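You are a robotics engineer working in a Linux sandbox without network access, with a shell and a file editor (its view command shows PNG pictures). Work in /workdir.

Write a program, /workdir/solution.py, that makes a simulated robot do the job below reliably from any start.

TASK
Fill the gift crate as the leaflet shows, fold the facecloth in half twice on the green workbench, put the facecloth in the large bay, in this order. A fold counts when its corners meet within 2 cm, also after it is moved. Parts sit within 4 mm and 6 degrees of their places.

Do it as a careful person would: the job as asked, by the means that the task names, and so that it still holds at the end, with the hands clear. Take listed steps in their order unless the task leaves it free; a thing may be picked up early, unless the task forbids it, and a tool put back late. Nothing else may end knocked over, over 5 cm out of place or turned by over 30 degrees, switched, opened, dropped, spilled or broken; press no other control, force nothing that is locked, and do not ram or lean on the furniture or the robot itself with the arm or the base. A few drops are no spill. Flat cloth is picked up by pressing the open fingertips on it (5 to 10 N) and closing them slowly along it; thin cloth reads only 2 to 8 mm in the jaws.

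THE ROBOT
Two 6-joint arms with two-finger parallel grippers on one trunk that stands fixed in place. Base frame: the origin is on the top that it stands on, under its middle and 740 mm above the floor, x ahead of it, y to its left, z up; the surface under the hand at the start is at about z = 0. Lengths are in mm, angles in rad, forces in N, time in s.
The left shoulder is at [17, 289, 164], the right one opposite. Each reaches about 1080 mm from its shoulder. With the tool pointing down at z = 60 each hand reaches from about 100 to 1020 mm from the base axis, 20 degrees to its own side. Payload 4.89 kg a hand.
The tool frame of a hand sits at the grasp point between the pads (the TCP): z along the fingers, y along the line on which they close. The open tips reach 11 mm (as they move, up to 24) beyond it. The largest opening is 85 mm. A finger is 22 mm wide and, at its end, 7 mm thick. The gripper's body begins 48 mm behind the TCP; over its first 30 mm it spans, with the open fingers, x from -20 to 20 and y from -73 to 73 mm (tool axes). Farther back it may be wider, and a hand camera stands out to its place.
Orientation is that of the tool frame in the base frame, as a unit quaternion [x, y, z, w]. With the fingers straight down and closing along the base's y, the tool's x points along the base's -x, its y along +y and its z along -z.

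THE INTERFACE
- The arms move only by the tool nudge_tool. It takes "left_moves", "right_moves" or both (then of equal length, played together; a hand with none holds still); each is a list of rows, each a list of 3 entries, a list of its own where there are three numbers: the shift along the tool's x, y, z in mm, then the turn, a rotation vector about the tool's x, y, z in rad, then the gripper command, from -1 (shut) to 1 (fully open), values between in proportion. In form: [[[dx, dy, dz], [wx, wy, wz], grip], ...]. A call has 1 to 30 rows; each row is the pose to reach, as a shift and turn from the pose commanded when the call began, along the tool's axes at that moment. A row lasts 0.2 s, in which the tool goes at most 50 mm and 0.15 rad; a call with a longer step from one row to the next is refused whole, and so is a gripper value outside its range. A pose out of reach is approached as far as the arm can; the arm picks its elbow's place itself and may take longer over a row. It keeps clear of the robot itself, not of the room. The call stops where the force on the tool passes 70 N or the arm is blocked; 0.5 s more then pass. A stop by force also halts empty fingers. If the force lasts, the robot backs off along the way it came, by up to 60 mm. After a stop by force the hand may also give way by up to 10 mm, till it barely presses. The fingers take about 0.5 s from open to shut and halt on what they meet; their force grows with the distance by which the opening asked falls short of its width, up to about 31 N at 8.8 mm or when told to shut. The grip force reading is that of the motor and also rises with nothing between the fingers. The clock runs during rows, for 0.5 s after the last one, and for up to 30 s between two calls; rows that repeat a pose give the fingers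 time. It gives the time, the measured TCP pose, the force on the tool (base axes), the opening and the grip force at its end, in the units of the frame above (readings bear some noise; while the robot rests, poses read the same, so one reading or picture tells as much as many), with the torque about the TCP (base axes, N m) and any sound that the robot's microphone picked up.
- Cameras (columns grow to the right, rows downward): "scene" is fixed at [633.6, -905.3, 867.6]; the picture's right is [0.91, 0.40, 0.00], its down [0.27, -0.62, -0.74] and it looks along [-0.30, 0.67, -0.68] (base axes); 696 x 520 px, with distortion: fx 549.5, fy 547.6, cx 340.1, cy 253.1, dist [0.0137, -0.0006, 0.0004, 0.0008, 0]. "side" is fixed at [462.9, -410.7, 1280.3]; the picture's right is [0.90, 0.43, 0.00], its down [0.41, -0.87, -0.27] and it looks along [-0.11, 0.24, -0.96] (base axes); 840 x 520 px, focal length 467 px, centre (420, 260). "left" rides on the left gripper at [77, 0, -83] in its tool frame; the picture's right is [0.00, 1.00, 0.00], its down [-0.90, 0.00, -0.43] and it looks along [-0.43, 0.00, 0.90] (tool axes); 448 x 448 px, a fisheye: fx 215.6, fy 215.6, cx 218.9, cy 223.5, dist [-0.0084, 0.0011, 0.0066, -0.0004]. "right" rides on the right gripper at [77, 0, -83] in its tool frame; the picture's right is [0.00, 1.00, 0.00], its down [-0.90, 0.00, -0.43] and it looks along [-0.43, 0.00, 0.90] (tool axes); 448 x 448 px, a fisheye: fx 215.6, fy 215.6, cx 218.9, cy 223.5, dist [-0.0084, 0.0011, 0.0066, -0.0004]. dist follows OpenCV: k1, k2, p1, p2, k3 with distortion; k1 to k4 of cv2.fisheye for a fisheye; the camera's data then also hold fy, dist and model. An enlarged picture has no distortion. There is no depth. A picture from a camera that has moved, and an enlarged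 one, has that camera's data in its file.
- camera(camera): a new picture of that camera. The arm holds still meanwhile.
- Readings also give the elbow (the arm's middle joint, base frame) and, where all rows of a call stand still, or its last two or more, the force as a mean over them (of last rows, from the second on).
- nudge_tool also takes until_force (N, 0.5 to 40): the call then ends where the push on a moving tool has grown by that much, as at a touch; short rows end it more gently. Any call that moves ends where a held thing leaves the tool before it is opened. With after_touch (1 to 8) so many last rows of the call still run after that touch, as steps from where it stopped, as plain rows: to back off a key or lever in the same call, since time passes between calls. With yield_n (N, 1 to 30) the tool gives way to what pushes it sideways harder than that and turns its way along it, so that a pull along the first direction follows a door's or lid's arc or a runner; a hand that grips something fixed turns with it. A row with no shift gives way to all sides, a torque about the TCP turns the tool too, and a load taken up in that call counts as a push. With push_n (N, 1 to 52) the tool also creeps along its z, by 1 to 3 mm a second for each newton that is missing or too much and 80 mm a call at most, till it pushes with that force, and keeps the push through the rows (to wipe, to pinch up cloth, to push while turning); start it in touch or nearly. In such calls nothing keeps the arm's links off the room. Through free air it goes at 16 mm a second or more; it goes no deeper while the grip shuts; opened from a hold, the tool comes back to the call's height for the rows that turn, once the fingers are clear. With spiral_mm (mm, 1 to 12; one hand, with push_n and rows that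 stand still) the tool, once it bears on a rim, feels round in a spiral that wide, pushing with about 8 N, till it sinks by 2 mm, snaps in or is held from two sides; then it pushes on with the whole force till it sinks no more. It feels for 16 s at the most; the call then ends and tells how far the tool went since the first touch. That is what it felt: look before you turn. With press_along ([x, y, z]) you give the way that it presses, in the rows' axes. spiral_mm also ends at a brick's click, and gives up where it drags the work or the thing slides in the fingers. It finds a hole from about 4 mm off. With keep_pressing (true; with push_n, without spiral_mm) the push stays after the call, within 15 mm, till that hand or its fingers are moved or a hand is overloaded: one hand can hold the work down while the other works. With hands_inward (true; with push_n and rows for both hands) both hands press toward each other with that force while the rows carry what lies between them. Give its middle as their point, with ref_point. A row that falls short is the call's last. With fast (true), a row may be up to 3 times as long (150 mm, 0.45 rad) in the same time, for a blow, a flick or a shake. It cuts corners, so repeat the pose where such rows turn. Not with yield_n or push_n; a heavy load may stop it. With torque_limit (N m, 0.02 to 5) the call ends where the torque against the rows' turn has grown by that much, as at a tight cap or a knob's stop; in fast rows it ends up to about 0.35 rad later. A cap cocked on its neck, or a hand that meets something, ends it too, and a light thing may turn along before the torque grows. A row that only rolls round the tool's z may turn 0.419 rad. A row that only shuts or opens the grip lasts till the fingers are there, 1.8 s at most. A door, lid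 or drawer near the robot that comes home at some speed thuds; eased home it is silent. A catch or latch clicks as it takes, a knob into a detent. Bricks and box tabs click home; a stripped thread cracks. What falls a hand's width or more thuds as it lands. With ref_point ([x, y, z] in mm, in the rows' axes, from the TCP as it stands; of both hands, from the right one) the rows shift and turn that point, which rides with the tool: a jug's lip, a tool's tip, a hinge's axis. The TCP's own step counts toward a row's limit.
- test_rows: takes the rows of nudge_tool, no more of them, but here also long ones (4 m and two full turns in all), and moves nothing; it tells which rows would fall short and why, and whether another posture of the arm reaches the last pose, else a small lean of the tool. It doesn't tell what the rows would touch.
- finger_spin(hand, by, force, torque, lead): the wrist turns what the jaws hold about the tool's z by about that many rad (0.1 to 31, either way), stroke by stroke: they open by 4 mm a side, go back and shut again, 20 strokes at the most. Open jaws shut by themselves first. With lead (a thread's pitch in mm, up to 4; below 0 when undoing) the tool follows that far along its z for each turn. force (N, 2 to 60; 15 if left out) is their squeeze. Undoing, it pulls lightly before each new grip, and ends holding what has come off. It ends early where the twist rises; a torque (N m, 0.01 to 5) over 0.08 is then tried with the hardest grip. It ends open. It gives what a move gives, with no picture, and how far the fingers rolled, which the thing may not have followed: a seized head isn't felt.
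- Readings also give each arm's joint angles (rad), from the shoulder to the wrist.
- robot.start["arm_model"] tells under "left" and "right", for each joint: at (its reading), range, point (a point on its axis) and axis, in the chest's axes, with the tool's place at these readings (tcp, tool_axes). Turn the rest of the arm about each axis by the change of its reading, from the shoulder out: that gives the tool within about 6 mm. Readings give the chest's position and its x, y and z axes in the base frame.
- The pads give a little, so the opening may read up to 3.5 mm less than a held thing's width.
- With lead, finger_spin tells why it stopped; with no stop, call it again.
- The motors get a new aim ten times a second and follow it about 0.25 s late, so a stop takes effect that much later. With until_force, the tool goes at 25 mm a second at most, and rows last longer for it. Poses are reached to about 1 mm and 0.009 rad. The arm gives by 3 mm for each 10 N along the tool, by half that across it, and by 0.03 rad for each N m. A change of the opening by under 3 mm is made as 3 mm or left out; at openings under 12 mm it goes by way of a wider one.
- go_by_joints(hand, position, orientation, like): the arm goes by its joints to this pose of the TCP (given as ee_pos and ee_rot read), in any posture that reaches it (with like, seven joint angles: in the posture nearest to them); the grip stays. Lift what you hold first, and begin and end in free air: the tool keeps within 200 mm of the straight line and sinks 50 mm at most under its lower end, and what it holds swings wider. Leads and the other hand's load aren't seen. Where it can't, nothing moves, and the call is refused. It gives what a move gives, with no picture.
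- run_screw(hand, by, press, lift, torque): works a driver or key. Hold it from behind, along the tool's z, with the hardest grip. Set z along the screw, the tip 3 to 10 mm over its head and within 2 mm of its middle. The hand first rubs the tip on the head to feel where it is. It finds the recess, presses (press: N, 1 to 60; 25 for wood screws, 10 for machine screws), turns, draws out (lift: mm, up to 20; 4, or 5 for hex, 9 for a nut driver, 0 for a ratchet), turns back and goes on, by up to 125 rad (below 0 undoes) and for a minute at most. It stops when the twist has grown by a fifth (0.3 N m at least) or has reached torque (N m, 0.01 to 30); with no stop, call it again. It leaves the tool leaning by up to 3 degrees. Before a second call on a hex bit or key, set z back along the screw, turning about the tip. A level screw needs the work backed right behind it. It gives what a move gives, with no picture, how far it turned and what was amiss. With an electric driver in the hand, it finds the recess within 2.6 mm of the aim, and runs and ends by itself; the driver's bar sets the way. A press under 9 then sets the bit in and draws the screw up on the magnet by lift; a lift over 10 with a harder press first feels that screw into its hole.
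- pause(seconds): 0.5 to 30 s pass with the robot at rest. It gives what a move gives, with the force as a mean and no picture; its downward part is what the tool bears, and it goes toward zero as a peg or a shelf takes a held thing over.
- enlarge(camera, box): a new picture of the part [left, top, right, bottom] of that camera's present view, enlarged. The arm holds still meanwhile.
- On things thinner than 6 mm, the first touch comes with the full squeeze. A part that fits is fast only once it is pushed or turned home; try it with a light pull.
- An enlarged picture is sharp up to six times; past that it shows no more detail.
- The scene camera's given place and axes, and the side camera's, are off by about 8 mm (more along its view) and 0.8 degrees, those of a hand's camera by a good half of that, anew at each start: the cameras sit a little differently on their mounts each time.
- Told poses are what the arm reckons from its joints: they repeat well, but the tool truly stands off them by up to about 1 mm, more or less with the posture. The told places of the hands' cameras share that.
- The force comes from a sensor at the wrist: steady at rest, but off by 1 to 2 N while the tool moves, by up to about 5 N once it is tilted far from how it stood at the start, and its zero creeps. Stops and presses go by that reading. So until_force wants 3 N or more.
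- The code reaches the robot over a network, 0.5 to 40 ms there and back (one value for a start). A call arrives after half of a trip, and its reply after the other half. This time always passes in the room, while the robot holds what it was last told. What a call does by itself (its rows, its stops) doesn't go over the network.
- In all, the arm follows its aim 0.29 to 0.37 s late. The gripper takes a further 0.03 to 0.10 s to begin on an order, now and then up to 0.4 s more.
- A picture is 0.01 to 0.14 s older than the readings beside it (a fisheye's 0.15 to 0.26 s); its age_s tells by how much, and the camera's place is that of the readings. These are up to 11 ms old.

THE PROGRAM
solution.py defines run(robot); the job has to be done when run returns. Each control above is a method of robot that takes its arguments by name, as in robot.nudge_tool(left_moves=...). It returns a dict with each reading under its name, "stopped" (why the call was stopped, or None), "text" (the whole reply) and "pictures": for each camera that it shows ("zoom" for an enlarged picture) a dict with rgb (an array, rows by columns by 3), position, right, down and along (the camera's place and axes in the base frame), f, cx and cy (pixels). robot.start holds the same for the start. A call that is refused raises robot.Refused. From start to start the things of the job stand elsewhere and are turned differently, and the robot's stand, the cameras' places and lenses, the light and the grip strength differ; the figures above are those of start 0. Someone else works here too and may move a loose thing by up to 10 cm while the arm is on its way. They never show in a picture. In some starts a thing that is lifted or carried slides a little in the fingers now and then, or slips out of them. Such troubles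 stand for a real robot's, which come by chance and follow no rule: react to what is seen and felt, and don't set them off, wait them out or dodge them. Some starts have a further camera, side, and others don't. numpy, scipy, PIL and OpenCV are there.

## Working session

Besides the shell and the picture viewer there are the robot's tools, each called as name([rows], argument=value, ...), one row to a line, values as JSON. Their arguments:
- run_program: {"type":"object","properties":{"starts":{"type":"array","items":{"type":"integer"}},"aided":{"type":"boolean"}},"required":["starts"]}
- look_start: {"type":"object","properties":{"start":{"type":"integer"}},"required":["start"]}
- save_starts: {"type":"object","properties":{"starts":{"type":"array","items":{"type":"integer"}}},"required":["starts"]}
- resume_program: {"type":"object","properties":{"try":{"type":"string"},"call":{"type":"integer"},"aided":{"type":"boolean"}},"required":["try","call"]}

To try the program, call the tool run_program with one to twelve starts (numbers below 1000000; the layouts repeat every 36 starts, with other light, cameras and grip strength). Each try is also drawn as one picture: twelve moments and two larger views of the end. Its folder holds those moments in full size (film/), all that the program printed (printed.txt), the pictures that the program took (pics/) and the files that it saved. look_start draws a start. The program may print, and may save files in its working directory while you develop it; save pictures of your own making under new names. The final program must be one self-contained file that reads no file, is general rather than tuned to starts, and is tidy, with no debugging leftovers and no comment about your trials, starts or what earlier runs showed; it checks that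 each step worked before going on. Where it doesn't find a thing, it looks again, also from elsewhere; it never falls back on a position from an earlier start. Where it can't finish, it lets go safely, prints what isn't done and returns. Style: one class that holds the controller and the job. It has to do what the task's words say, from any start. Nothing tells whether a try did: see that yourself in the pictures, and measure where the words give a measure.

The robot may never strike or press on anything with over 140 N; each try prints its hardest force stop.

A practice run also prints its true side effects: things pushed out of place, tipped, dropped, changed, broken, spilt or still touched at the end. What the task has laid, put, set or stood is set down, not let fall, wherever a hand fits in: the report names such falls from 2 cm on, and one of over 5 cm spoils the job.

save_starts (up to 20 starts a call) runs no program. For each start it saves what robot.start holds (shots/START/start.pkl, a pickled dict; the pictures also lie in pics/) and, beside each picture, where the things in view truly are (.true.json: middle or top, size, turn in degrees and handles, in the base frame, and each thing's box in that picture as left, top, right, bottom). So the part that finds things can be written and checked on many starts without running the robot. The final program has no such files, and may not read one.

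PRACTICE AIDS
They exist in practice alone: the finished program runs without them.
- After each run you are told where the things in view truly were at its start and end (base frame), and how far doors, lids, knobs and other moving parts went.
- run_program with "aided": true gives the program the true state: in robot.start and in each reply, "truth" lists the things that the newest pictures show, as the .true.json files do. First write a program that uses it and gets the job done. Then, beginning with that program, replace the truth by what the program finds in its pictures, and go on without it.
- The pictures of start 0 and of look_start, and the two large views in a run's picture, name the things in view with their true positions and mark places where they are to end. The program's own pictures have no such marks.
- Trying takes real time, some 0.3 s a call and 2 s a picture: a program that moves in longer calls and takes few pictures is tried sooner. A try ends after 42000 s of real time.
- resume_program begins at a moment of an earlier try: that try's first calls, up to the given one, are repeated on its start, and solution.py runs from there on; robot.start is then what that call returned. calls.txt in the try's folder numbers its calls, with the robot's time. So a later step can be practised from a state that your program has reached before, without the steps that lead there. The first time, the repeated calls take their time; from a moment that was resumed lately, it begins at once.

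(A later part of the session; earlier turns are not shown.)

run_program(starts=[112,113,114,115,116,117,118,119,120,121,122,123])

```text
start 112: the program ran to its end; ended at 3457 s after 1545 calls; force stops 0; side effects: none; picture: runs/064_start112/film.png
truly, at the start (base frame, mm): pine gift crate middle [554.0, 58.0, 20.0], turned 89.0 degrees; long divider middle [550.0, -133.0, 26.0], turned 180.0 degrees; short divider middle [649.0, -190.0, 26.0], turned 90.0 degrees; short divider middle [583.0, -190.0, 26.0], turned 90.0 degrees; short divider middle [517.0, -190.0, 26.0], turned 90.0 degrees; short divider middle [451.0, -190.0, 26.0], turned 90.0 degrees; pink serum bottle middle [519.0, -401.0, 42.0], turned 133.0 degrees; teal toner flask middle [665.0, -301.0, 56.0], turned 161.0 degrees; orange sun lotion bottle middle [650.0, -413.0, 43.0], turned -71.0 degrees; purple night cream jar middle [316.0, -283.0, 28.0], turned 38.0 degrees; blue cleanser bottle middle [600.0, -260.0, 47.0], turned -180.0 degrees; facecloth middle [523.0, 447.0, 25.0], its own corners [[507.0, 375.0, 3.0], [570.0, 452.0, 3.0], [510.0, 599.0, 3.0], [492.0, 371.0, 3.0]], 29% lying open; green workbench top [350.0, 130.0, 0.0], turned 90.0 degrees; large bay top [581.0, 57.0, 5.0], turned 89.0 degrees; board of gift parts middle [550.0, -230.0, 8.0], turned 90.0 degrees; gift set leaflet middle [235.0, 39.0, 133.0], turned 82.0 degrees
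truly, at the end (base frame, mm): pine gift crate middle [554.0, 58.0, 20.0], turned 89.0 degrees; long divider middle [482.0, 60.0, 23.0], turned -91.0 degrees; short divider middle [458.0, 135.0, 23.0], turned 179.0 degrees; short divider middle [458.0, 86.0, 23.0], turned -1.0 degrees; short divider middle [457.0, 35.0, 23.0], turned -2.0 degrees; short divider middle [456.0, -15.0, 23.0], turned -1.0 degrees; pink serum bottle middle [454.0, -40.0, 47.0], turned -120.0 degrees; teal toner flask middle [456.0, 10.0, 53.0], turned -115.0 degrees; orange sun lotion bottle middle [456.0, 61.0, 48.0], turned 42.0 degrees; purple night cream jar middle [459.0, 109.0, 33.0], turned 118.0 degrees; blue cleanser bottle middle [460.0, 160.0, 44.0], turned -97.0 degrees; facecloth middle [577.0, 62.0, 18.0], its own corners [[511.0, 124.0, 26.0], [513.0, 139.0, 8.0], [510.0, 137.0, 13.0], [511.0, 141.0, 22.0]], 26% lying open; green workbench top [350.0, 130.0, 0.0], turned 90.0 degrees; large bay top [581.0, 57.0, 5.0], turned 89.0 degrees
Trying again: the hands cannot take the facecloth where it lies
Trying again: the hands cannot take the facecloth where it lies
Trying again: the hands cannot take the facecloth where it lies
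Trying again: the fingers do not hold the facecloth
Trying again: the hands cannot take the facecloth where it lies
Trying again: the hands cannot take the facecloth where it lies
Trying again: the hands cannot take the facecloth where it lies
Trying again: the hands cannot take the facecloth where it lies
Trying again: the hands cannot take the facecloth where it lies
The job is done.

start 113: the program ran to its end; ended at 1910 s after 1038 calls; force stops 0; side effects: none; picture: runs/064_start113/film.png
truly, at the start (base frame, mm): pine gift crate middle [563.0, 11.0, 20.0], turned 85.0 degrees; long divider middle [573.0, -150.0, 6.0], turned -180.0 degrees; short divider middle [649.0, -240.0, 26.0], turned 90.0 degrees; short divider middle [583.0, -240.0, 26.0], turned 90.0 degrees; short divider middle [517.0, -240.0, 26.0], turned 90.0 degrees; short divider middle [451.0, -240.0, 26.0], turned 90.0 degrees; pink serum bottle middle [522.0, -456.0, 19.0], turned 2.0 degrees; teal toner flask middle [378.0, -285.0, 48.0], turned 164.0 degrees; orange sun lotion bottle middle [691.0, -449.0, 43.0], turned -2.0 degrees; purple night cream jar middle [352.0, -376.0, 28.0], turned -89.0 degrees; blue cleanser bottle middle [600.0, -310.0, 47.0], turned 180.0 degrees; facecloth middle [534.0, 371.0, 26.0], its own corners [[511.0, 305.0, 3.0], [582.0, 380.0, 3.0], [539.0, 527.0, 3.0], [499.0, 303.0, 3.0]], 28% lying open; green workbench top [350.0, 80.0, 0.0], turned 90.0 degrees; large bay top [589.0, 9.0, 5.0], turned 85.0 degrees; board of gift parts middle [550.0, -280.0, 8.0], turned 90.0 degrees; gift set leaflet middle [222.0, -21.0, 133.0], turned 85.0 degrees
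truly, at the end (base frame, mm): pine gift crate middle [566.0, 14.0, 20.0], turned 85.0 degrees; long divider middle [494.0, 20.0, 23.0], turned 85.0 degrees; short divider middle [471.0, 47.0, 23.0], turned -5.0 degrees; short divider middle [468.0, -2.0, 23.0], turned -4.0 degrees; short divider middle [463.0, -52.0, 23.0], turned -5.0 degrees; short divider middle [475.0, 97.0, 23.0], turned -5.0 degrees; pink serum bottle middle [462.0, -78.0, 47.0], turned -32.0 degrees; teal toner flask middle [465.0, -27.0, 53.0], turned -128.0 degrees; orange sun lotion bottle middle [469.0, 22.0, 48.0], turned 107.0 degrees; purple night cream jar middle [474.0, 72.0, 33.0], turned -102.0 degrees; blue cleanser bottle middle [477.0, 121.0, 44.0], turned -99.0 degrees; facecloth middle [593.0, 18.0, 19.0], its own corners [[527.0, 90.0, 9.0], [530.0, 91.0, 15.0], [527.0, 94.0, 20.0], [532.0, 93.0, 34.0]], 25% lying open; green workbench top [350.0, 80.0, 0.0], turned 90.0 degrees; large bay top [592.0, 12.0, 5.0], turned 85.0 degrees; board of gift parts middle [550.0, -280.0, 8.0], turned 90.0 degrees
Trying again: the right arm was stopped: stopped in row 4 (right hand): the held thing left the tool; the commanded pose is now the measured one
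Trying again: the fingers did not get the long divider
Trying again: the right arm was stopped: stopped in row 4 (right hand): the held thing left the tool; the commanded pose is now the measured one
Trying again: the right arm was stopped: stopped in row 4 (right hand): the held thing left the tool; the commanded pose is now the measured one
Trying again: the fingers do not hold the facecloth
The job is done.

start 114: the program ran to its end; ended at 1215 s after 723 calls; force stops 0; side effects: none; picture: runs/064_start114/film.png
truly, at the start (base frame, mm): pine gift crate middle [504.0, -104.0, 20.0], turned 86.0 degrees; long divider middle [500.0, -283.0, 26.0], turned 180.0 degrees; short divider middle [599.0, -340.0, 26.0], turned 90.0 degrees; short divider middle [533.0, -340.0, 26.0], turned 90.0 degrees; short divider middle [467.0, -340.0, 26.0], turned 90.0 degrees; short divider middle [401.0, -340.0, 26.0], turned 90.0 degrees; pink serum bottle middle [668.0, -370.0, 42.0], turned 120.0 degrees; teal toner flask middle [322.0, -400.0, 48.0], turned 125.0 degrees; orange sun lotion bottle middle [521.0, -542.0, 43.0], turned 10.0 degrees; purple night cream jar middle [624.0, -566.0, 28.0], turned 119.0 degrees; blue cleanser bottle middle [550.0, -410.0, 47.0], turned 180.0 degrees; facecloth middle [480.0, 242.0, 26.0], its own corners [[452.0, 177.0, 3.0], [529.0, 251.0, 3.0], [489.0, 391.0, 3.0], [441.0, 177.0, 3.0]], 27% lying open; green workbench top [300.0, -20.0, 0.0], turned 90.0 degrees; large bay top [531.0, -106.0, 5.0], turned 86.0 degrees; gift set leaflet middle [191.0, -129.0, 133.0], turned 87.0 degrees; board of gift parts middle [500.0, -380.0, 8.0], turned 90.0 degrees
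truly, at the end (base frame, mm): pine gift crate middle [503.0, -102.0, 20.0], turned 86.0 degrees; long divider middle [432.0, -97.0, 23.0], turned -94.0 degrees; short divider middle [411.0, -21.0, 23.0], turned 176.0 degrees; short divider middle [409.0, -71.0, 23.0], turned 176.0 degrees; short divider middle [405.0, -121.0, 23.0], turned 176.0 degrees; short divider middle [401.0, -171.0, 23.0], turned 177.0 degrees; pink serum bottle middle [400.0, -196.0, 47.0], turned -147.0 degrees; teal toner flask middle [403.0, -146.0, 53.0], turned -126.0 degrees; orange sun lotion bottle middle [406.0, -96.0, 48.0], turned 119.0 degrees; purple night cream jar middle [410.0, -46.0, 33.0], turned -149.0 degrees; blue cleanser bottle middle [413.0, 4.0, 44.0], turned -63.0 degrees; facecloth middle [528.0, -100.0, 18.0], its own corners [[457.0, -30.0, 25.0], [459.0, -34.0, 8.0], [461.0, -31.0, 13.0], [461.0, -17.0, 20.0]], 27% lying open; green workbench top [300.0, -20.0, 0.0], turned 90.0 degrees; large bay top [530.0, -104.0, 5.0], turned 86.0 degrees; board of gift parts middle [500.0, -380.0, 8.0], turned 90.0 degrees
Trying again: the right arm was stopped: stopped in row 13 (right hand): the held thing left the tool; the commanded pose is now the measured one
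Trying again: the right arm was stopped: stopped in row 4 (right hand): the held thing left the tool; the commanded pose is now the measured one
The job is done.

start 115: the program ran to its end; ended at 1157 s after 645 calls; force stops 0; side effects: none; picture: runs/064_start115/film.png
truly, at the start (base frame, mm): pine gift crate middle [570.0, 10.0, 20.0], turned 92.0 degrees; long divider middle [727.0, -286.0, 18.0], turned 84.0 degrees; short divider middle [649.0, -240.0, 26.0], turned 90.0 degrees; short divider middle [583.0, -240.0, 26.0], turned 90.0 degrees; short divider middle [517.0, -240.0, 26.0], turned 90.0 degrees; short divider middle [451.0, -240.0, 26.0], turned 90.0 degrees; pink serum bottle middle [340.0, -444.0, 42.0], turned 54.0 degrees; teal toner flask middle [310.0, -355.0, 48.0], turned -76.0 degrees; orange sun lotion bottle middle [673.0, -312.0, 51.0], turned -95.0 degrees; purple night cream jar middle [609.0, -380.0, 36.0], turned 4.0 degrees; blue cleanser bottle middle [600.0, -310.0, 47.0], turned 180.0 degrees; facecloth middle [551.0, 316.0, 25.0], its own corners [[522.0, 258.0, 3.0], [604.0, 315.0, 3.0], [568.0, 466.0, 3.0], [501.0, 255.0, 3.0]], 29% lying open; green workbench top [350.0, 80.0, 0.0], turned 90.0 degrees; large bay top [597.0, 11.0, 5.0], turned 92.0 degrees; board of gift parts middle [550.0, -280.0, 8.0], turned 90.0 degrees; gift set leaflet middle [220.0, -20.0, 133.0], turned 79.0 degrees
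truly, at the end (base frame, mm): pine gift crate middle [571.0, 9.0, 20.0], turned 92.0 degrees; long divider middle [499.0, 6.0, 23.0], turned 92.0 degrees; short divider middle [471.0, 80.0, 23.0], turned -178.0 degrees; short divider middle [473.0, 30.0, 23.0], turned -178.0 degrees; short divider middle [475.0, -20.0, 23.0], turned 2.0 degrees; short divider middle [477.0, -69.0, 23.0], turned 2.0 degrees; pink serum bottle middle [477.0, -95.0, 47.0], turned -169.0 degrees; teal toner flask middle [476.0, -44.0, 53.0], turned 39.0 degrees; orange sun lotion bottle middle [474.0, 5.0, 48.0], turned 0.0 degrees; purple night cream jar middle [472.0, 56.0, 33.0], turned 161.0 degrees; blue cleanser bottle middle [469.0, 105.0, 44.0], turned -85.0 degrees; facecloth middle [597.0, 16.0, 18.0], its own corners [[521.0, 80.0, 15.0], [519.0, 80.0, 9.0], [522.0, 65.0, 25.0], [522.0, 85.0, 20.0]], 26% lying open; green workbench top [350.0, 80.0, 0.0], turned 90.0 degrees; large bay top [598.0, 10.0, 5.0], turned 92.0 degrees; board of gift parts middle [549.0, -280.0, 8.0], turned 90.0 degrees
The job is done.

start 116: the program ran to its end; ended at 638 s after 442 calls; force stops 0; side effects: none; picture: runs/064_start116/film.png
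truly, at the start (base frame, mm): pine gift crate middle [563.0, -36.0, 20.0], turned 83.0 degrees; long divider middle [550.0, -233.0, 26.0], turned 180.0 degrees; short divider middle [649.0, -290.0, 26.0], turned 90.0 degrees; short divider middle [583.0, -290.0, 26.0], turned 90.0 degrees; short divider middle [517.0, -290.0, 26.0], turned 90.0 degrees; short divider middle [451.0, -290.0, 26.0], turned 90.0 degrees; pink serum bottle middle [583.0, -492.0, 42.0], turned -23.0 degrees; teal toner flask middle [331.0, -470.0, 48.0], turned 88.0 degrees; orange sun lotion bottle middle [682.0, -504.0, 43.0], turned -155.0 degrees; purple night cream jar middle [719.0, -374.0, 28.0], turned -167.0 degrees; blue cleanser bottle middle [600.0, -360.0, 47.0], turned -180.0 degrees; facecloth middle [465.0, 332.0, 26.0], its own corners [[434.0, 271.0, 3.0], [517.0, 334.0, 3.0], [495.0, 487.0, 3.0], [417.0, 268.0, 3.0]], 30% lying open; green workbench top [350.0, 30.0, 0.0], turned 90.0 degrees; large bay top [590.0, -39.0, 5.0], turned 83.0 degrees; board of gift parts middle [550.0, -330.0, 8.0], turned 90.0 degrees; gift set leaflet middle [212.0, -115.0, 133.0], turned 86.0 degrees
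truly, at the end (base frame, mm): pine gift crate middle [562.0, -37.0, 20.0], turned 83.0 degrees; long divider middle [491.0, -28.0, 23.0], turned -97.0 degrees; short divider middle [475.0, 49.0, 23.0], turned -6.0 degrees; short divider middle [469.0, -1.0, 23.0], turned 174.0 degrees; short divider middle [464.0, -50.0, 23.0], turned -6.0 degrees; short divider middle [457.0, -100.0, 23.0], turned 173.0 degrees; pink serum bottle middle [454.0, -125.0, 47.0], turned 84.0 degrees; teal toner flask middle [461.0, -75.0, 53.0], turned -150.0 degrees; orange sun lotion bottle middle [466.0, -26.0, 48.0], turned -48.0 degrees; purple night cream jar middle [472.0, 23.0, 33.0], turned -87.0 degrees; blue cleanser bottle middle [478.0, 74.0, 44.0], turned -93.0 degrees; facecloth middle [465.0, 332.0, 26.0], its own corners [[434.0, 271.0, 3.0], [517.0, 334.0, 3.0], [495.0, 487.0, 3.0], [417.0, 268.0, 3.0]], 30% lying open; green workbench top [350.0, 30.0, 0.0], turned 90.0 degrees; large bay top [589.0, -40.0, 5.0], turned 83.0 degrees; board of gift parts middle [550.0, -330.0, 8.0], turned 90.0 degrees
Trying again: there is no room on the bench to fold the facecloth
Trying again: there is no room on the bench to fold the facecloth
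Stopped: there is no room on the bench to fold the facecloth
Not done: fold the facecloth and put it in the large bay

start 117: the program ran to its end; ended at 1194 s after 693 calls; force stops 0; side effects: none; picture: runs/064_start117/film.png
truly, at the start (base frame, mm): pine gift crate middle [501.0, 2.0, 20.0], turned 93.0 degrees; long divider middle [485.0, -146.0, 13.0], turned 3.0 degrees; short divider middle [601.0, -235.0, 26.0], turned 90.0 degrees; short divider middle [535.0, -235.0, 26.0], turned 90.0 degrees; short divider middle [469.0, -236.0, 26.0], turned 90.0 degrees; short divider middle [403.0, -236.0, 26.0], turned 90.0 degrees; pink serum bottle middle [399.0, -454.0, 42.0], turned -111.0 degrees; teal toner flask middle [269.0, -316.0, 48.0], turned -173.0 degrees; orange sun lotion bottle middle [520.0, -465.0, 43.0], turned 135.0 degrees; purple night cream jar middle [629.0, -435.0, 28.0], turned 115.0 degrees; blue cleanser bottle middle [552.0, -305.0, 47.0], turned -180.0 degrees; facecloth middle [430.0, 373.0, 23.0], its own corners [[376.0, 327.0, 3.0], [479.0, 349.0, 3.0], [503.0, 503.0, 3.0], [316.0, 351.0, 3.0]], 32% lying open; green workbench top [300.0, 80.0, 0.0], turned 90.0 degrees; large bay top [528.0, 4.0, 5.0], turned 93.0 degrees; board of gift parts middle [502.0, -276.0, 8.0], turned 90.0 degrees; gift set leaflet middle [198.0, -50.0, 133.0], turned 93.0 degrees
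truly, at the end (base frame, mm): pine gift crate middle [502.0, 5.0, 20.0], turned 93.0 degrees; long divider middle [430.0, 1.0, 23.0], turned -87.0 degrees; short divider middle [405.0, 25.0, 23.0], turned 2.0 degrees; short divider middle [401.0, 74.0, 23.0], turned 3.0 degrees; short divider middle [406.0, -25.0, 23.0], turned 3.0 degrees; short divider middle [409.0, -75.0, 23.0], turned 3.0 degrees; pink serum bottle middle [410.0, -100.0, 47.0], turned 9.0 degrees; teal toner flask middle [407.0, -48.0, 53.0], turned 50.0 degrees; orange sun lotion bottle middle [406.0, 1.0, 48.0], turned -64.0 degrees; purple night cream jar middle [403.0, 50.0, 33.0], turned -125.0 degrees; blue cleanser bottle middle [401.0, 99.0, 44.0], turned -66.0 degrees; facecloth middle [527.0, 11.0, 18.0], its own corners [[457.0, 84.0, 18.0], [461.0, 86.0, 13.0], [458.0, 82.0, 8.0], [459.0, 80.0, 31.0]], 26% lying open; green workbench top [300.0, 80.0, 0.0], turned 90.0 degrees; large bay top [529.0, 6.0, 5.0], turned 93.0 degrees; board of gift parts middle [503.0, -276.0, 8.0], turned 90.0 degrees
Trying again: the right arm was stopped: stopped in row 1 (right hand): the held thing left the tool; the commanded pose is now the measured one
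Trying again: the right arm was stopped: stopped in row 14 (right hand): the held thing left the tool; the commanded pose is now the measured one
Trying again: the right arm was stopped: stopped in row 13 (right hand): the held thing left the tool; the commanded pose is now the measured one
Trying again: the fingers did not get the purple jar
The job is done.

start 118: the program ran to its end; ended at 1172 s after 660 calls; force stops 0; side effects: none; picture: runs/064_start118/film.png
truly, at the start (base frame, mm): pine gift crate middle [568.0, -3.0, 20.0], turned 92.0 degrees; long divider middle [550.0, -183.0, 26.0], turned 180.0 degrees; short divider middle [649.0, -240.0, 26.0], turned 90.0 degrees; short divider middle [583.0, -240.0, 26.0], turned 90.0 degrees; short divider middle [517.0, -240.0, 26.0], turned 90.0 degrees; short divider middle [451.0, -240.0, 26.0], turned 90.0 degrees; pink serum bottle middle [309.0, -291.0, 42.0], turned -103.0 degrees; teal toner flask middle [353.0, -440.0, 48.0], turned -94.0 degrees; orange sun lotion bottle middle [530.0, -466.0, 20.0], turned 177.0 degrees; purple night cream jar middle [456.0, -443.0, 21.0], turned -1.0 degrees; blue cleanser bottle middle [600.0, -310.0, 47.0], turned 180.0 degrees; facecloth middle [581.0, 329.0, 23.0], its own corners [[520.0, 277.0, 3.0], [619.0, 304.0, 3.0], [640.0, 460.0, 3.0], [463.0, 312.0, 3.0]], 31% lying open; green workbench top [350.0, 80.0, 0.0], turned 90.0 degrees; large bay top [595.0, -2.0, 5.0], turned 92.0 degrees; board of gift parts middle [550.0, -280.0, 8.0], turned 90.0 degrees
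truly, at the end (base frame, mm): pine gift crate middle [569.0, -4.0, 20.0], turned 92.0 degrees; long divider middle [497.0, -7.0, 23.0], turned -88.0 degrees; short divider middle [469.0, 67.0, 23.0], turned 2.0 degrees; short divider middle [471.0, 17.0, 23.0], turned 2.0 degrees; short divider middle [473.0, -33.0, 23.0], turned 2.0 degrees; short divider middle [475.0, -83.0, 23.0], turned 2.0 degrees; pink serum bottle middle [476.0, -108.0, 47.0], turned -149.0 degrees; teal toner flask middle [474.0, -57.0, 53.0], turned 34.0 degrees; orange sun lotion bottle middle [472.0, -9.0, 48.0], turned 142.0 degrees; purple night cream jar middle [470.0, 42.0, 33.0], turned -82.0 degrees; blue cleanser bottle middle [468.0, 91.0, 44.0], turned -76.0 degrees; facecloth middle [594.0, 4.0, 18.0], its own corners [[526.0, 67.0, 26.0], [527.0, 75.0, 8.0], [527.0, 79.0, 13.0], [522.0, 73.0, 20.0]], 26% lying open; green workbench top [350.0, 80.0, 0.0], turned 90.0 degrees; large bay top [596.0, -3.0, 5.0], turned 92.0 degrees; board of gift parts middle [550.0, -280.0, 8.0], turned 90.0 degrees
Trying again: the right arm was stopped: stopped in row 4 (right hand): the held thing left the tool; the commanded pose is now the measured one
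Trying again: the fingers do not hold the facecloth
The job is done.

start 119: the program ran to its end; ended at 1607 s after 855 calls; force stops 0; side effects: none; picture: runs/064_start119/film.png
truly, at the start (base frame, mm): pine gift crate middle [510.0, -93.0, 20.0], turned 95.0 degrees; long divider middle [500.0, -283.0, 26.0], turned 180.0 degrees; short divider middle [599.0, -340.0, 26.0], turned 90.0 degrees; short divider middle [533.0, -340.0, 26.0], turned 90.0 degrees; short divider middle [467.0, -340.0, 26.0], turned 90.0 degrees; short divider middle [401.0, -340.0, 26.0], turned 90.0 degrees; pink serum bottle middle [658.0, -358.0, 42.0], turned -135.0 degrees; teal toner flask middle [465.0, -574.0, 20.0], turned 0.0 degrees; orange sun lotion bottle middle [287.0, -401.0, 20.0], turned -86.0 degrees; purple night cream jar middle [374.0, -485.0, 36.0], turned 116.0 degrees; blue cleanser bottle middle [550.0, -410.0, 47.0], turned -180.0 degrees; facecloth middle [451.0, 310.0, 26.0], its own corners [[427.0, 243.0, 3.0], [502.0, 316.0, 3.0], [451.0, 466.0, 3.0], [414.0, 241.0, 3.0]], 28% lying open; green workbench top [300.0, -20.0, 0.0], turned 90.0 degrees; large bay top [537.0, -91.0, 5.0], turned 95.0 degrees; gift set leaflet middle [188.0, -118.0, 133.0], turned 96.0 degrees; board of gift parts middle [500.0, -380.0, 8.0], turned 90.0 degrees
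truly, at the end (base frame, mm): pine gift crate middle [510.0, -92.0, 20.0], turned 95.0 degrees; long divider middle [439.0, -98.0, 23.0], turned -85.0 degrees; short divider middle [407.0, -25.0, 23.0], turned 5.0 degrees; short divider middle [411.0, -75.0, 23.0], turned -175.0 degrees; short divider middle [415.0, -125.0, 23.0], turned -175.0 degrees; short divider middle [420.0, -175.0, 23.0], turned -175.0 degrees; pink serum bottle middle [422.0, -200.0, 47.0], turned -40.0 degrees; teal toner flask middle [418.0, -150.0, 53.0], turned -93.0 degrees; orange sun lotion bottle middle [413.0, -100.0, 48.0], turned -166.0 degrees; purple night cream jar middle [409.0, -50.0, 33.0], turned -122.0 degrees; blue cleanser bottle middle [405.0, 0.0, 44.0], turned -73.0 degrees; facecloth middle [537.0, -84.0, 18.0], its own corners [[460.0, -17.0, 8.0], [465.0, -30.0, 30.0], [461.0, -15.0, 19.0], [460.0, -17.0, 14.0]], 25% lying open; green workbench top [300.0, -20.0, 0.0], turned 90.0 degrees; large bay top [537.0, -90.0, 5.0], turned 95.0 degrees; board of gift parts middle [500.0, -380.0, 8.0], turned 90.0 degrees
Trying again: the hands cannot take the facecloth where it lies
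The job is done.

start 120: the program ran to its end; ended at 1901 s after 951 calls; force stops 0; side effects: none; picture: runs/064_start120/film.png
truly, at the start (base frame, mm): pine gift crate middle [494.0, -37.0, 20.0], turned 90.0 degrees; long divider middle [666.0, -150.0, 18.0], turned 87.0 degrees; short divider middle [599.0, -290.0, 26.0], turned 90.0 degrees; short divider middle [533.0, -290.0, 26.0], turned 90.0 degrees; short divider middle [467.0, -290.0, 26.0], turned 90.0 degrees; short divider middle [401.0, -290.0, 26.0], turned 90.0 degrees; pink serum bottle middle [271.0, -334.0, 42.0], turned -158.0 degrees; teal toner flask middle [483.0, -362.0, 56.0], turned -149.0 degrees; orange sun lotion bottle middle [497.0, -503.0, 43.0], turned 52.0 degrees; purple night cream jar middle [222.0, -421.0, 28.0], turned -55.0 degrees; blue cleanser bottle middle [550.0, -360.0, 47.0], turned -180.0 degrees; facecloth middle [453.0, 342.0, 25.0], its own corners [[407.0, 288.0, 3.0], [499.0, 324.0, 3.0], [508.0, 479.0, 3.0], [377.0, 290.0, 3.0]], 28% lying open; green workbench top [300.0, 30.0, 0.0], turned 90.0 degrees; large bay top [521.0, -37.0, 5.0], turned 90.0 degrees; board of gift parts middle [500.0, -330.0, 8.0], turned 90.0 degrees; gift set leaflet middle [197.0, -71.0, 133.0], turned 88.0 degrees
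truly, at the end (base frame, mm): pine gift crate middle [494.0, -36.0, 20.0], turned 90.0 degrees; long divider middle [422.0, -36.0, 23.0], turned 90.0 degrees; short divider middle [396.0, -11.0, 23.0], turned -179.0 degrees; short divider middle [397.0, 39.0, 23.0], turned -180.0 degrees; short divider middle [398.0, -62.0, 23.0], turned -180.0 degrees; short divider middle [398.0, -112.0, 23.0], turned -179.0 degrees; pink serum bottle middle [398.0, -136.0, 47.0], turned -41.0 degrees; teal toner flask middle [397.0, -87.0, 53.0], turned -59.0 degrees; orange sun lotion bottle middle [396.0, -37.0, 48.0], turned 169.0 degrees; purple night cream jar middle [397.0, 13.0, 33.0], turned 56.0 degrees; blue cleanser bottle middle [395.0, 63.0, 44.0], turned -77.0 degrees; facecloth middle [519.0, -28.0, 18.0], its own corners [[443.0, 38.0, 15.0], [446.0, 38.0, 8.0], [443.0, 23.0, 25.0], [447.0, 41.0, 24.0]], 26% lying open; green workbench top [300.0, 30.0, 0.0], turned 90.0 degrees; large bay top [521.0, -36.0, 5.0], turned 90.0 degrees; board of gift parts middle [500.0, -330.0, 8.0], turned 90.0 degrees
Trying again: the right arm was stopped: stopped in row 4 (right hand): the held thing left the tool; the commanded pose is now the measured one
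Trying again: the fingers did not get the purple jar
The job is done.

start 121: the program ran to its end; ended at 837 s after 528 calls; force stops 0; side effects: none; picture: runs/064_start121/film.png
truly, at the start (base frame, mm): pine gift crate middle [569.0, 6.0, 20.0], turned 86.0 degrees; long divider middle [712.0, -335.0, 18.0], turned 97.0 degrees; short divider middle [649.0, -240.0, 26.0], turned 90.0 degrees; short divider middle [583.0, -240.0, 26.0], turned 90.0 degrees; short divider middle [517.0, -240.0, 26.0], turned 90.0 degrees; short divider middle [451.0, -240.0, 26.0], turned 90.0 degrees; pink serum bottle middle [357.0, -455.0, 42.0], turned -145.0 degrees; teal toner flask middle [390.0, -267.0, 48.0], turned -16.0 degrees; orange sun lotion bottle middle [353.0, -385.0, 43.0], turned -86.0 degrees; purple night cream jar middle [533.0, -386.0, 36.0], turned 26.0 degrees; blue cleanser bottle middle [600.0, -310.0, 47.0], turned 180.0 degrees; facecloth middle [558.0, 339.0, 23.0], its own corners [[534.0, 273.0, 3.0], [615.0, 329.0, 3.0], [590.0, 486.0, 3.0], [476.0, 270.0, 4.0]], 30% lying open; green workbench top [350.0, 80.0, 0.0], turned 90.0 degrees; large bay top [596.0, 4.0, 5.0], turned 86.0 degrees; board of gift parts middle [550.0, -280.0, 8.0], turned 90.0 degrees
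truly, at the end (base frame, mm): pine gift crate middle [569.0, 7.0, 20.0], turned 86.0 degrees; long divider middle [497.0, 13.0, 23.0], turned -94.0 degrees; short divider middle [474.0, 39.0, 23.0], turned -4.0 degrees; short divider middle [470.0, -11.0, 23.0], turned -4.0 degrees; short divider middle [466.0, -61.0, 23.0], turned -4.0 degrees; short divider middle [477.0, 89.0, 23.0], turned -4.0 degrees; pink serum bottle middle [464.0, -86.0, 47.0], turned 13.0 degrees; teal toner flask middle [468.0, -34.0, 53.0], turned 62.0 degrees; orange sun lotion bottle middle [472.0, 15.0, 48.0], turned 16.0 degrees; purple night cream jar middle [477.0, 64.0, 33.0], turned 105.0 degrees; blue cleanser bottle middle [479.0, 114.0, 44.0], turned -93.0 degrees; facecloth middle [592.0, 10.0, 19.0], its own corners [[522.0, 83.0, 18.0], [526.0, 82.0, 13.0], [523.0, 77.0, 8.0], [533.0, 85.0, 33.0]], 25% lying open; green workbench top [350.0, 80.0, 0.0], turned 90.0 degrees; large bay top [595.0, 5.0, 5.0], turned 86.0 degrees
The job is done.

start 122: the program ran to its end; ended at 1097 s after 633 calls; force stops 0; side effects: none; picture: runs/064_start122/film.png
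truly, at the start (base frame, mm): pine gift crate middle [510.0, -42.0, 20.0], turned 91.0 degrees; long divider middle [500.0, -233.0, 26.0], turned 180.0 degrees; short divider middle [599.0, -290.0, 26.0], turned 90.0 degrees; short divider middle [533.0, -290.0, 26.0], turned 90.0 degrees; short divider middle [467.0, -290.0, 26.0], turned 90.0 degrees; short divider middle [401.0, -290.0, 26.0], turned 90.0 degrees; pink serum bottle middle [357.0, -459.0, 42.0], turned 162.0 degrees; teal toner flask middle [662.0, -293.0, 48.0], turned 54.0 degrees; orange sun lotion bottle middle [681.0, -428.0, 43.0], turned -166.0 degrees; purple night cream jar middle [333.0, -269.0, 28.0], turned -8.0 degrees; blue cleanser bottle middle [550.0, -360.0, 47.0], turned 180.0 degrees; facecloth middle [395.0, 276.0, 26.0], its own corners [[366.0, 212.0, 3.0], [447.0, 269.0, 3.0], [424.0, 430.0, 3.0], [350.0, 212.0, 3.0]], 29% lying open; green workbench top [300.0, 30.0, 0.0], turned 90.0 degrees; large bay top [537.0, -41.0, 5.0], turned 91.0 degrees; board of gift parts middle [500.0, -330.0, 8.0], turned 90.0 degrees; gift set leaflet middle [190.0, -70.0, 133.0], turned 88.0 degrees
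truly, at the end (base frame, mm): pine gift crate middle [509.0, -42.0, 20.0], turned 91.0 degrees; long divider middle [438.0, -43.0, 23.0], turned -89.0 degrees; short divider middle [411.0, 32.0, 23.0], turned 1.0 degrees; short divider middle [414.0, -118.0, 23.0], turned 1.0 degrees; short divider middle [413.0, -69.0, 23.0], turned 1.0 degrees; short divider middle [412.0, -18.0, 23.0], turned -179.0 degrees; pink serum bottle middle [415.0, -143.0, 47.0], turned -64.0 degrees; teal toner flask middle [414.0, -94.0, 53.0], turned 153.0 degrees; orange sun lotion bottle middle [411.0, -43.0, 48.0], turned -52.0 degrees; purple night cream jar middle [412.0, 7.0, 33.0], turned 84.0 degrees; blue cleanser bottle middle [411.0, 56.0, 44.0], turned -63.0 degrees; facecloth middle [536.0, -34.0, 18.0], its own corners [[463.0, 37.0, 19.0], [467.0, 38.0, 14.0], [465.0, 38.0, 8.0], [470.0, 27.0, 35.0]], 25% lying open; green workbench top [300.0, 30.0, 0.0], turned 90.0 degrees; large bay top [536.0, -41.0, 5.0], turned 91.0 degrees; board of gift parts middle [501.0, -330.0, 8.0], turned 90.0 degrees
Trying again: the hands cannot take the facecloth where it lies
The job is done.

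start 123: the program ran to its end; ended at 814 s after 522 calls; force stops 0; side effects: none; picture: runs/064_start123/film.png
truly, at the start (base frame, mm): pine gift crate middle [551.0, 16.0, 20.0], turned 92.0 degrees; long divider middle [550.0, -183.0, 26.0], turned 180.0 degrees; short divider middle [649.0, -240.0, 26.0], turned 90.0 degrees; short divider middle [583.0, -240.0, 26.0], turned 90.0 degrees; short divider middle [517.0, -240.0, 26.0], turned 90.0 degrees; short divider middle [451.0, -240.0, 26.0], turned 90.0 degrees; pink serum bottle middle [557.0, -443.0, 42.0], turned 45.0 degrees; teal toner flask middle [419.0, -471.0, 48.0], turned 79.0 degrees; orange sun lotion bottle middle [315.0, -308.0, 43.0], turned -101.0 degrees; purple night cream jar middle [382.0, -261.0, 28.0], turned -169.0 degrees; blue cleanser bottle middle [600.0, -310.0, 47.0], turned 180.0 degrees; facecloth middle [507.0, 291.0, 24.0], its own corners [[455.0, 239.0, 3.0], [558.0, 268.0, 3.0], [578.0, 422.0, 3.0], [415.0, 248.0, 4.0]], 29% lying open; green workbench top [350.0, 80.0, 0.0], turned 90.0 degrees; large bay top [578.0, 17.0, 5.0], turned 92.0 degrees; board of gift parts middle [550.0, -280.0, 8.0], turned 90.0 degrees; gift set leaflet middle [222.0, -44.0, 133.0], turned 96.0 degrees
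truly, at the end (base frame, mm): pine gift crate middle [550.0, 17.0, 20.0], turned 92.0 degrees; long divider middle [478.0, 15.0, 23.0], turned -88.0 degrees; short divider middle [454.0, -11.0, 23.0], turned 2.0 degrees; short divider middle [456.0, -61.0, 23.0], turned 1.0 degrees; short divider middle [453.0, 39.0, 23.0], turned 2.0 degrees; short divider middle [451.0, 89.0, 23.0], turned 2.0 degrees; pink serum bottle middle [456.0, -85.0, 47.0], turned 153.0 degrees; teal toner flask middle [454.0, -35.0, 53.0], turned -149.0 degrees; orange sun lotion bottle middle [453.0, 14.0, 48.0], turned 72.0 degrees; purple night cream jar middle [452.0, 64.0, 33.0], turned -100.0 degrees; blue cleanser bottle middle [450.0, 114.0, 44.0], turned -93.0 degrees; facecloth middle [571.0, 22.0, 18.0], its own corners [[491.0, 85.0, 18.0], [497.0, 86.0, 13.0], [496.0, 79.0, 8.0], [497.0, 85.0, 32.0]], 26% lying open; green workbench top [350.0, 80.0, 0.0], turned 90.0 degrees; large bay top [577.0, 18.0, 5.0], turned 92.0 degrees
The job is done.
```

```bash
cd /workdir; diff -rq parts parts_064; ls runs | tail -13 | tr '\n' ' '; sed -n 1,43p parts/40_cloth.py; sed -n 101,289p parts/40_cloth.py
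```

```text
063_start102 064_start112 064_start113 064_start114 064_start115 064_start116 064_start117 064_start118 064_start119 064_start120 064_start121 064_start122 064_start123 
    # ------------------------------------------------------------------ seeing the cloth

    def find_cloth(self):
        """The middle of the cloth, searched for from one place after another."""
        for eye in ((480.0, 330.0), (560.0, 150.0), (420.0, 520.0), (520.0, -80.0)):
            self.travel("left", self.over("left", eye, 540.0, 0.0, 0.3), gap=FULL_GAP)
            view = self.look("left")
            self.widen_bench(view)
            for pixels in self.blobs(view, "pink", 7000.0, 150000.0):
                return self.on_level(view, pixels.mean(axis=0), 10.0) * [1.0, 1.0, 0.0]
        raise RuntimeError("the facecloth was not found")

    def cloth_outline(self, view, level):
        """The outline of the cloth on a level, anticlockwise in steps of 2 mm; None unless the view shows all of it."""
        pink = cv2.resize(self.shade(view, "pink"), None, fx=2, fy=2, interpolation=cv2.INTER_LINEAR) > 0.5
        contours = cv2.findContours(cv2.morphologyEx(pink.astype(np.uint8), cv2.MORPH_OPEN, np.ones((3, 3))),
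                                    cv2.RETR_EXTERNAL, cv2.CHAIN_APPROX_NONE)[0]
        if not contours:
            return None
        outline = self.on_level(view, (max(contours, key=cv2.contourArea)[:, 0] - 0.5) / 2, level)
        area = cv2.contourArea(outline[:, :2].astype(np.float32), True)
        if abs(area) < 7000.0 or not self.visible(view, outline).all():
            return None
        outline = ndimage.gaussian_filter1d(outline[::int(np.sign(area))], 1.5, axis=0, mode="wrap") * [1.0, 1.0, 0.0]
        closed = np.r_[outline, outline[:1]]
        run = np.r_[0.0, np.cumsum(np.linalg.norm(np.diff(closed, axis=0), axis=1))]
        return np.stack([np.interp(np.arange(0.0, run[-1], 2.0), run, column) for column in closed.T], axis=1)

    def see_cloth(self, half=230.0, level=4.0):
        """Look at the cloth from above and give its outline."""
        self.park("right")
        for _ in range(4):
            middle = self.find_cloth() if self.cloth is None else self.cloth
            eyes = [middle + [x, 0.0, z] for z in (500.0, 440.0) for x in (0.0, -60.0, 60.0, -120.0)]
            views = self.look_from("left", eyes, self.patch(middle, half, half), 0.0)
            outline = self.cloth_outline(views[0], level) if views else None
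            self.cloth = None if outline is None else (outline.min(axis=0) + outline.max(axis=0)) / 2
            if outline is not None and np.linalg.norm(self.cloth - middle) < 70.0:
                return outline
            half = 270.0
        raise RuntimeError("the facecloth cannot be made out")

    def pinch_place(self, tip, sense, inset):
        """Where the fingers pinch near a tip, and the way along the held edge, which leaves the tip in this sense."""
        along = tip["sides"][sense]
        inward = self.turn(UP * sense * np.arctan2(inset, PINCH_ASIDE) * min(tip["angle"] / (np.pi / 2), 1.0)) @ along
        return tip["point"] + np.hypot(PINCH_ASIDE, inset) * inward, along

    def pinch_pose(self, hand, place, along, lean, tilt, flip=0):
        """The pose with the shut fingertips at a place, closing across a way, leant and then tilted."""
        axes = self.turn([*tilt, 0.0]) @ self.axes(self.at(place, None, self.bearing(along) + flip * np.pi, lean))
        return self.pose_of(hand, place - self.tip_reach(0.0) * axes[:, 2], axes)

    def cloth_room(self, hand, pose):
        return self.clearance(hand, pose, PINCH_GAP - 8.0, pinching=True)

    def leans(self, hand, place, along, free):
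        """The leans that a hand may take: to pinch, or where its tilt is not free, only such as keep its fingertips level."""
        leans = [np.zeros(2)] + [self.lean_to(along, angle) for angle in (0.15, -0.15, 0.3, -0.3, 0.45, -0.45, 0.6, -0.6)]
        if free and place[2] > 50.0:
            leans += [self.lean_to(place - self.base(hand), angle) for angle in (0.15, 0.3, 0.45, 0.6)]
        if free and place[2] > 0.0:
            leans += [lean + self.lean_to(np.cross(UP, along), tilt) for lean in leans[:7] for tilt in (0.25, -0.25)]
        return leans

    def stance(self, places, flips):
        """Poses of the hands for these places, ways and tilts, leant as little as will do; None if no lean helps."""
        options = [[(lean @ lean, hand, self.pinch_pose(hand, place, along, lean, tilt, flips[hand]), {}) for lean in self.leans(hand, place, along, not tilt.any())]
                   for hand, (place, along, tilt) in places.items()]
        for choice in sorted(itertools.product(*options), key=lambda choice: sum(option[0] for option in choice)):
            for _, hand, pose, known in choice:
                if not known:
                    known.update(clear=self.cloth_room(hand, pose) > 5.0, arm=self.arm_spheres(hand, pose, PINCH_GAP))
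            if all(option[3]["clear"] for option in choice) and (len(choice) < 2 or self.spheres_apart(choice[0][3]["arm"], choice[1][3]["arm"]) > 32.0):
                return {hand: pose for _, hand, pose, _ in choice}
        return None

    def stances(self, stations, flips):
        """The stances at a row of stations; None unless they and the ways between them are clear."""
        found = []
        for places in stations:
            found.append(self.stance(places, flips))
            if found[-1] is None:
                return None
        for before, after in zip(found, found[1:]):
            if any(abs(after[hand][5] - pose[5]) > np.pi for hand, pose in before.items()):
                return None
            for share in (0.25, 0.5, 0.75):
                poses = {hand: pose + share * (after[hand] - pose) for hand, pose in before.items()}
                if (min(self.cloth_room(hand, pose) for hand, pose in poses.items()) < 2.0
                        or (len(poses) > 1 and self.arms_apart(poses, PINCH_GAP) < 24.0)):
                    return None
        return found

    def edge(self, corners):
        """The edge from one corner to the next, as its middle and heading; ahead of it, to its left, lies the cloth."""
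        return np.r_[(corners[0][:2] + corners[1][:2]) / 2, self.bearing(corners[1] - corners[0])]

    def by_edge(self, edge, along=0.0, ahead=0.0, height=0.0):
        return np.r_[edge[:2], height] + along * self.heading(edge[2]) + ahead * self.heading(edge[2] + np.pi / 2)

    def moved_edge(self, edge, along=0.0, ahead=0.0, turn=0.0):
        return np.r_[self.by_edge(edge, along, ahead)[:2], edge[2] + turn]

    def blend(self, first, second, share):
        return first + share * (np.r_[second[:2], self.wrap(second[2], first[2])] - first)

    def station(self, offsets, edge, ahead, height, tilt=0.0):
        """The places of hands at these offsets along an edge, so far ahead of it and above it, with the fingertips swung ahead by the tilts."""
        return {hand: (self.by_edge(edge, offset, ahead, height), -np.copysign(1.0, offset) * self.heading(edge[2]),
                       self.lean_to(self.heading(edge[2] + np.pi / 2), angle))
                for (hand, offset), angle in zip(offsets.items(), np.broadcast_to(tilt, len(offsets)))}

    def plan_lead(self, stations, holding=False):
        """Stances for a row of stations, with the hands turned as they hold the cloth or else so that they lean least; None if there are none."""
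        plans = filter(None, (self.stances(stations, dict(zip(HANDS, flips))) for flips in itertools.product((0, 1), repeat=2)))
        plans = [plan for plan in plans if not holding or all(abs(pose[5] - self.pose(hand)[5]) < 1.5 for hand, pose in plan[0].items())]
        return min(plans, default=None, key=lambda plan: sum(np.linalg.norm(pose[3:5]) for stance in plan for pose in stance.values()))

    def in_reach(self, stances):
        """Whether the robot itself finds that its hands can go through these stances from where they stand."""
        moves = {}
        for hand in stances[0]:
            place, axes = self.tool(hand)
            moves[hand + "_moves"] = [self.row(hand, axes.T @ (stance[hand][:3] - place), Rotation.from_matrix(axes.T @ self.axes(stance[hand])).as_rotvec())
                                      for stance in stances]
        try:
            return "every row is in reach" in self.robot.test_rows(**moves)["text"]
        except self.robot.Refused:
            return False

    def begin_lead(self, plans, gap):
        """Bring the open hands over the start of the first of these plans that the robot can follow, and give that plan."""
        for plan in itertools.islice(plans, 6):
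            self.come_over(plan["stances"][1], gap)
            if self.in_reach(plan["stances"]):
                return plan
        raise RuntimeError("the hands cannot take the facecloth where it lies")

    def course(self, hand, stations, lean, flip):
        """One hand's poses at a row of stations with one lean throughout, and its arm all along the way; None unless that is clear."""
        poses = [self.pinch_pose(hand, place, along, self.lean_to(along, lean), tilt, flip) for place, along, tilt in (places[hand] for places in stations)]
        way = poses[::-1] + [pose + share * (after - pose) for pose, after in zip(poses, poses[1:]) for share in (1 / 3, 2 / 3)]
        if np.abs(np.diff(poses, axis=0)[:, 5]).max() > np.pi or not all(self.cloth_room(hand, pose) > 4.0 for pose in way):
            return None
        return {"hand": hand, "lean": lean, "poses": poses, "arms": [self.arm_spheres(hand, pose, PINCH_GAP) for pose in way]}

    def steady_leads(self, stations):
        """Rows of stances for a row of stations in which each hand keeps its lean, the least leant first."""
        options = []
        for hand in list(stations[0])[::-1]:
            courses = (self.course(hand, stations, lean, flip) for lean in (0.0, 0.15, -0.15, 0.3, -0.3, 0.45, -0.45, 0.6, -0.6) for flip in (0, 1))
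            options.insert(0, list(filter(None, courses)))
            if not options[0]:
                return
        for choice in sorted(itertools.product(*options), key=lambda choice: sum(course["lean"]**2 for course in choice)):
            if len(choice) < 2 or all(self.spheres_apart(*arms) > 26.0 for arms in zip(choice[0]["arms"], choice[1]["arms"])):
                yield [{course["hand"]: course["poses"][number] for course in choice} for number in range(len(stations))]

    def station_room(self, places):
        """The room of both arms at a station, with the leans that suit best."""
        options = []
        for hand, (place, along, tilt) in places.items():
            poses = {lean: self.pinch_pose(hand, place, along, self.lean_to(along, lean), tilt) for lean in (0.0, 0.2, 0.45)}
            options.append([(self.clearance(hand, pose, PINCH_GAP), lean, self.arm_spheres(hand, pose, PINCH_GAP)) for lean, pose in poses.items()])
        return max(min(left[0], right[0], self.spheres_apart(left[2], right[2]) - 25.0) - 10.0 * (left[1] + right[1])
                   if min(left[0], right[0]) > -50.0 else -100.0 for left, right in itertools.product(*options))

    def bench_free(self, line, depth):
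        """How much bare bench lies around cloth of this depth that is laid ahead of a line."""
        others = np.r_[self.obstacles["crate"][::3], self.obstacles["leaflet"][:29], self.obstacles["leaflet"][28:260:29], self.rings([(0.0, 110.0)]) + self.base("left")]
        half, axes, middle = np.array([CLOTH_SIDE / 2, depth / 2]), self.turn(UP * line[2]), self.by_edge(line, 0.0, depth / 2)
        return min(self.bench_room(middle + self.patch(0.0, *half) @ axes.T), (np.abs((others - middle) @ axes)[:, :2] - half).max(axis=1).min())

    def lane_station(self, lane, width, along, height):
        """Both hands across a lane, the right one near its edge."""
        return self.station({"left": width, "right": -0.0}, self.moved_edge(lane, along, PINCH_ASIDE, np.pi / 2), 0.0, height)

    def choose_lane(self):
        """The line on the left of the crate beside which the cloth can lie flat with the most room for both arms."""
        options = []
        for x, angle in itertools.product(np.arange(380.0, 560.0, 20.0), (0.0, -0.2, -0.4, -0.6, -0.8)):
            lanes = [np.array([x, self.things["crate"]["place"][1] + y, angle]) for y in np.arange(130.0, 340.0, 5.0)]
            for lane in [lane for lane in lanes if self.bench_free(lane, CLOTH_SIDE) > 15.0][:10:3]:
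                room = 20.0
                for along, height in ((135.0, 0.0), (-115.0, 0.0), (175.0, 280.0), (-115.0, 90.0)):
                    room = min(room, self.station_room(self.lane_station(lane, CLOTH_SIDE - 2 * PINCH_ASIDE, along, height))) if room > -15.0 else room
                free = min(self.bench_free(lane, CLOTH_SIDE), 55.0)
                options.append((room + 0.5 * free - np.linalg.norm(lane[:2] - self.base("right")[:2]) / 40.0, lane))
        if not options:
            raise RuntimeError("there is no room on the bench to fold the facecloth")
        return max(options, key=lambda option: option[0])[1]

    def strip_fits(self, hem):
        """Whether the hands can finish the first fold and make the second with the lower hem on this line."""
        return any(self.second_folds(self.ahead_of(hem, CLOTH_SIDE, 143.0))) and bool(self.plan_lead(self.return_path(hem)))

    def strip_lines(self):
        """Lines on the left of the crate along which the hems can lie after the first fold, the roomiest first."""
        options = []
        for x, angle in itertools.product(np.arange(320.0, 520.0, 20.0), (0.0, -0.2, -0.4, -0.6, -0.8)):
            lines = [np.array([x, self.things["crate"]["place"][1] + y, angle]) for y in np.arange(130.0, 340.0, 5.0)]
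            for line in [line for line in lines if self.bench_free(line, CLOTH_SIDE / 2) > 26.0][:7:3]:
                stations = [self.station({"left": 50.0, "right": -50.0}, self.moved_edge(line, along, CLOTH_SIDE / 4, np.pi / 2), 0.0, height, LAYERS_TILT)
                            for along, height in ((CLOTH_SIDE / 2 - 11.0, 0.0), (-CLOTH_SIDE / 2, 50.0))]
                room = min(self.station_room(places) for places in stations + self.return_path(line)[-2:-1])
                free = min(self.bench_free(line, CLOTH_SIDE / 2), 45.0)
                options.append((min(room, 40.0) + free - np.linalg.norm(line[:2] - self.base("right")[:2]) / 40.0, line))
        for _, line in sorted(options, key=lambda option: -option[0])[:16]:
            if all(self.strip_fits(self.moved_edge(line, *off)) for off in ((0.0, -8.0), (-10.0, 0.0), (10.0, 0.0), (0.0, 8.0), (0.0, 0.0))):
                yield line

    def make_room_to_fold(self):
        """Choose where to fold. If the leaflet would be in the way there, it is slid to the right, just past the foot of that arm."""
        spots = [np.array([self.base("right")[0] + 178.0, self.leaflet_home[1] - aside, 0.0]) for aside in (110.0, 180.0, 50.0, 240.0)]
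        for spot in [self.leaflet_home] + spots:
            if not self.leaflet_is_at(spot):
                leaflet, way = self.things["leaflet"], self.leaflet_way(spot)
                self.note_leaflet(spot)
                enough = way and len(list(itertools.islice(self.strip_lines(), 3))) == 3
                self.note("leaflet", leaflet)
                if not enough or not self.slide_leaflet(spot):
                    continue
            self.strips = list(itertools.islice(self.strip_lines(), 4))
            if len(self.strips) > 2:
                break
        self.strips = self.strips or list(itertools.islice(self.strip_lines(), 4))
        if not self.strips:
            raise RuntimeError("there is no room on the bench to fold the facecloth")
        self.lane = self.choose_lane()
```

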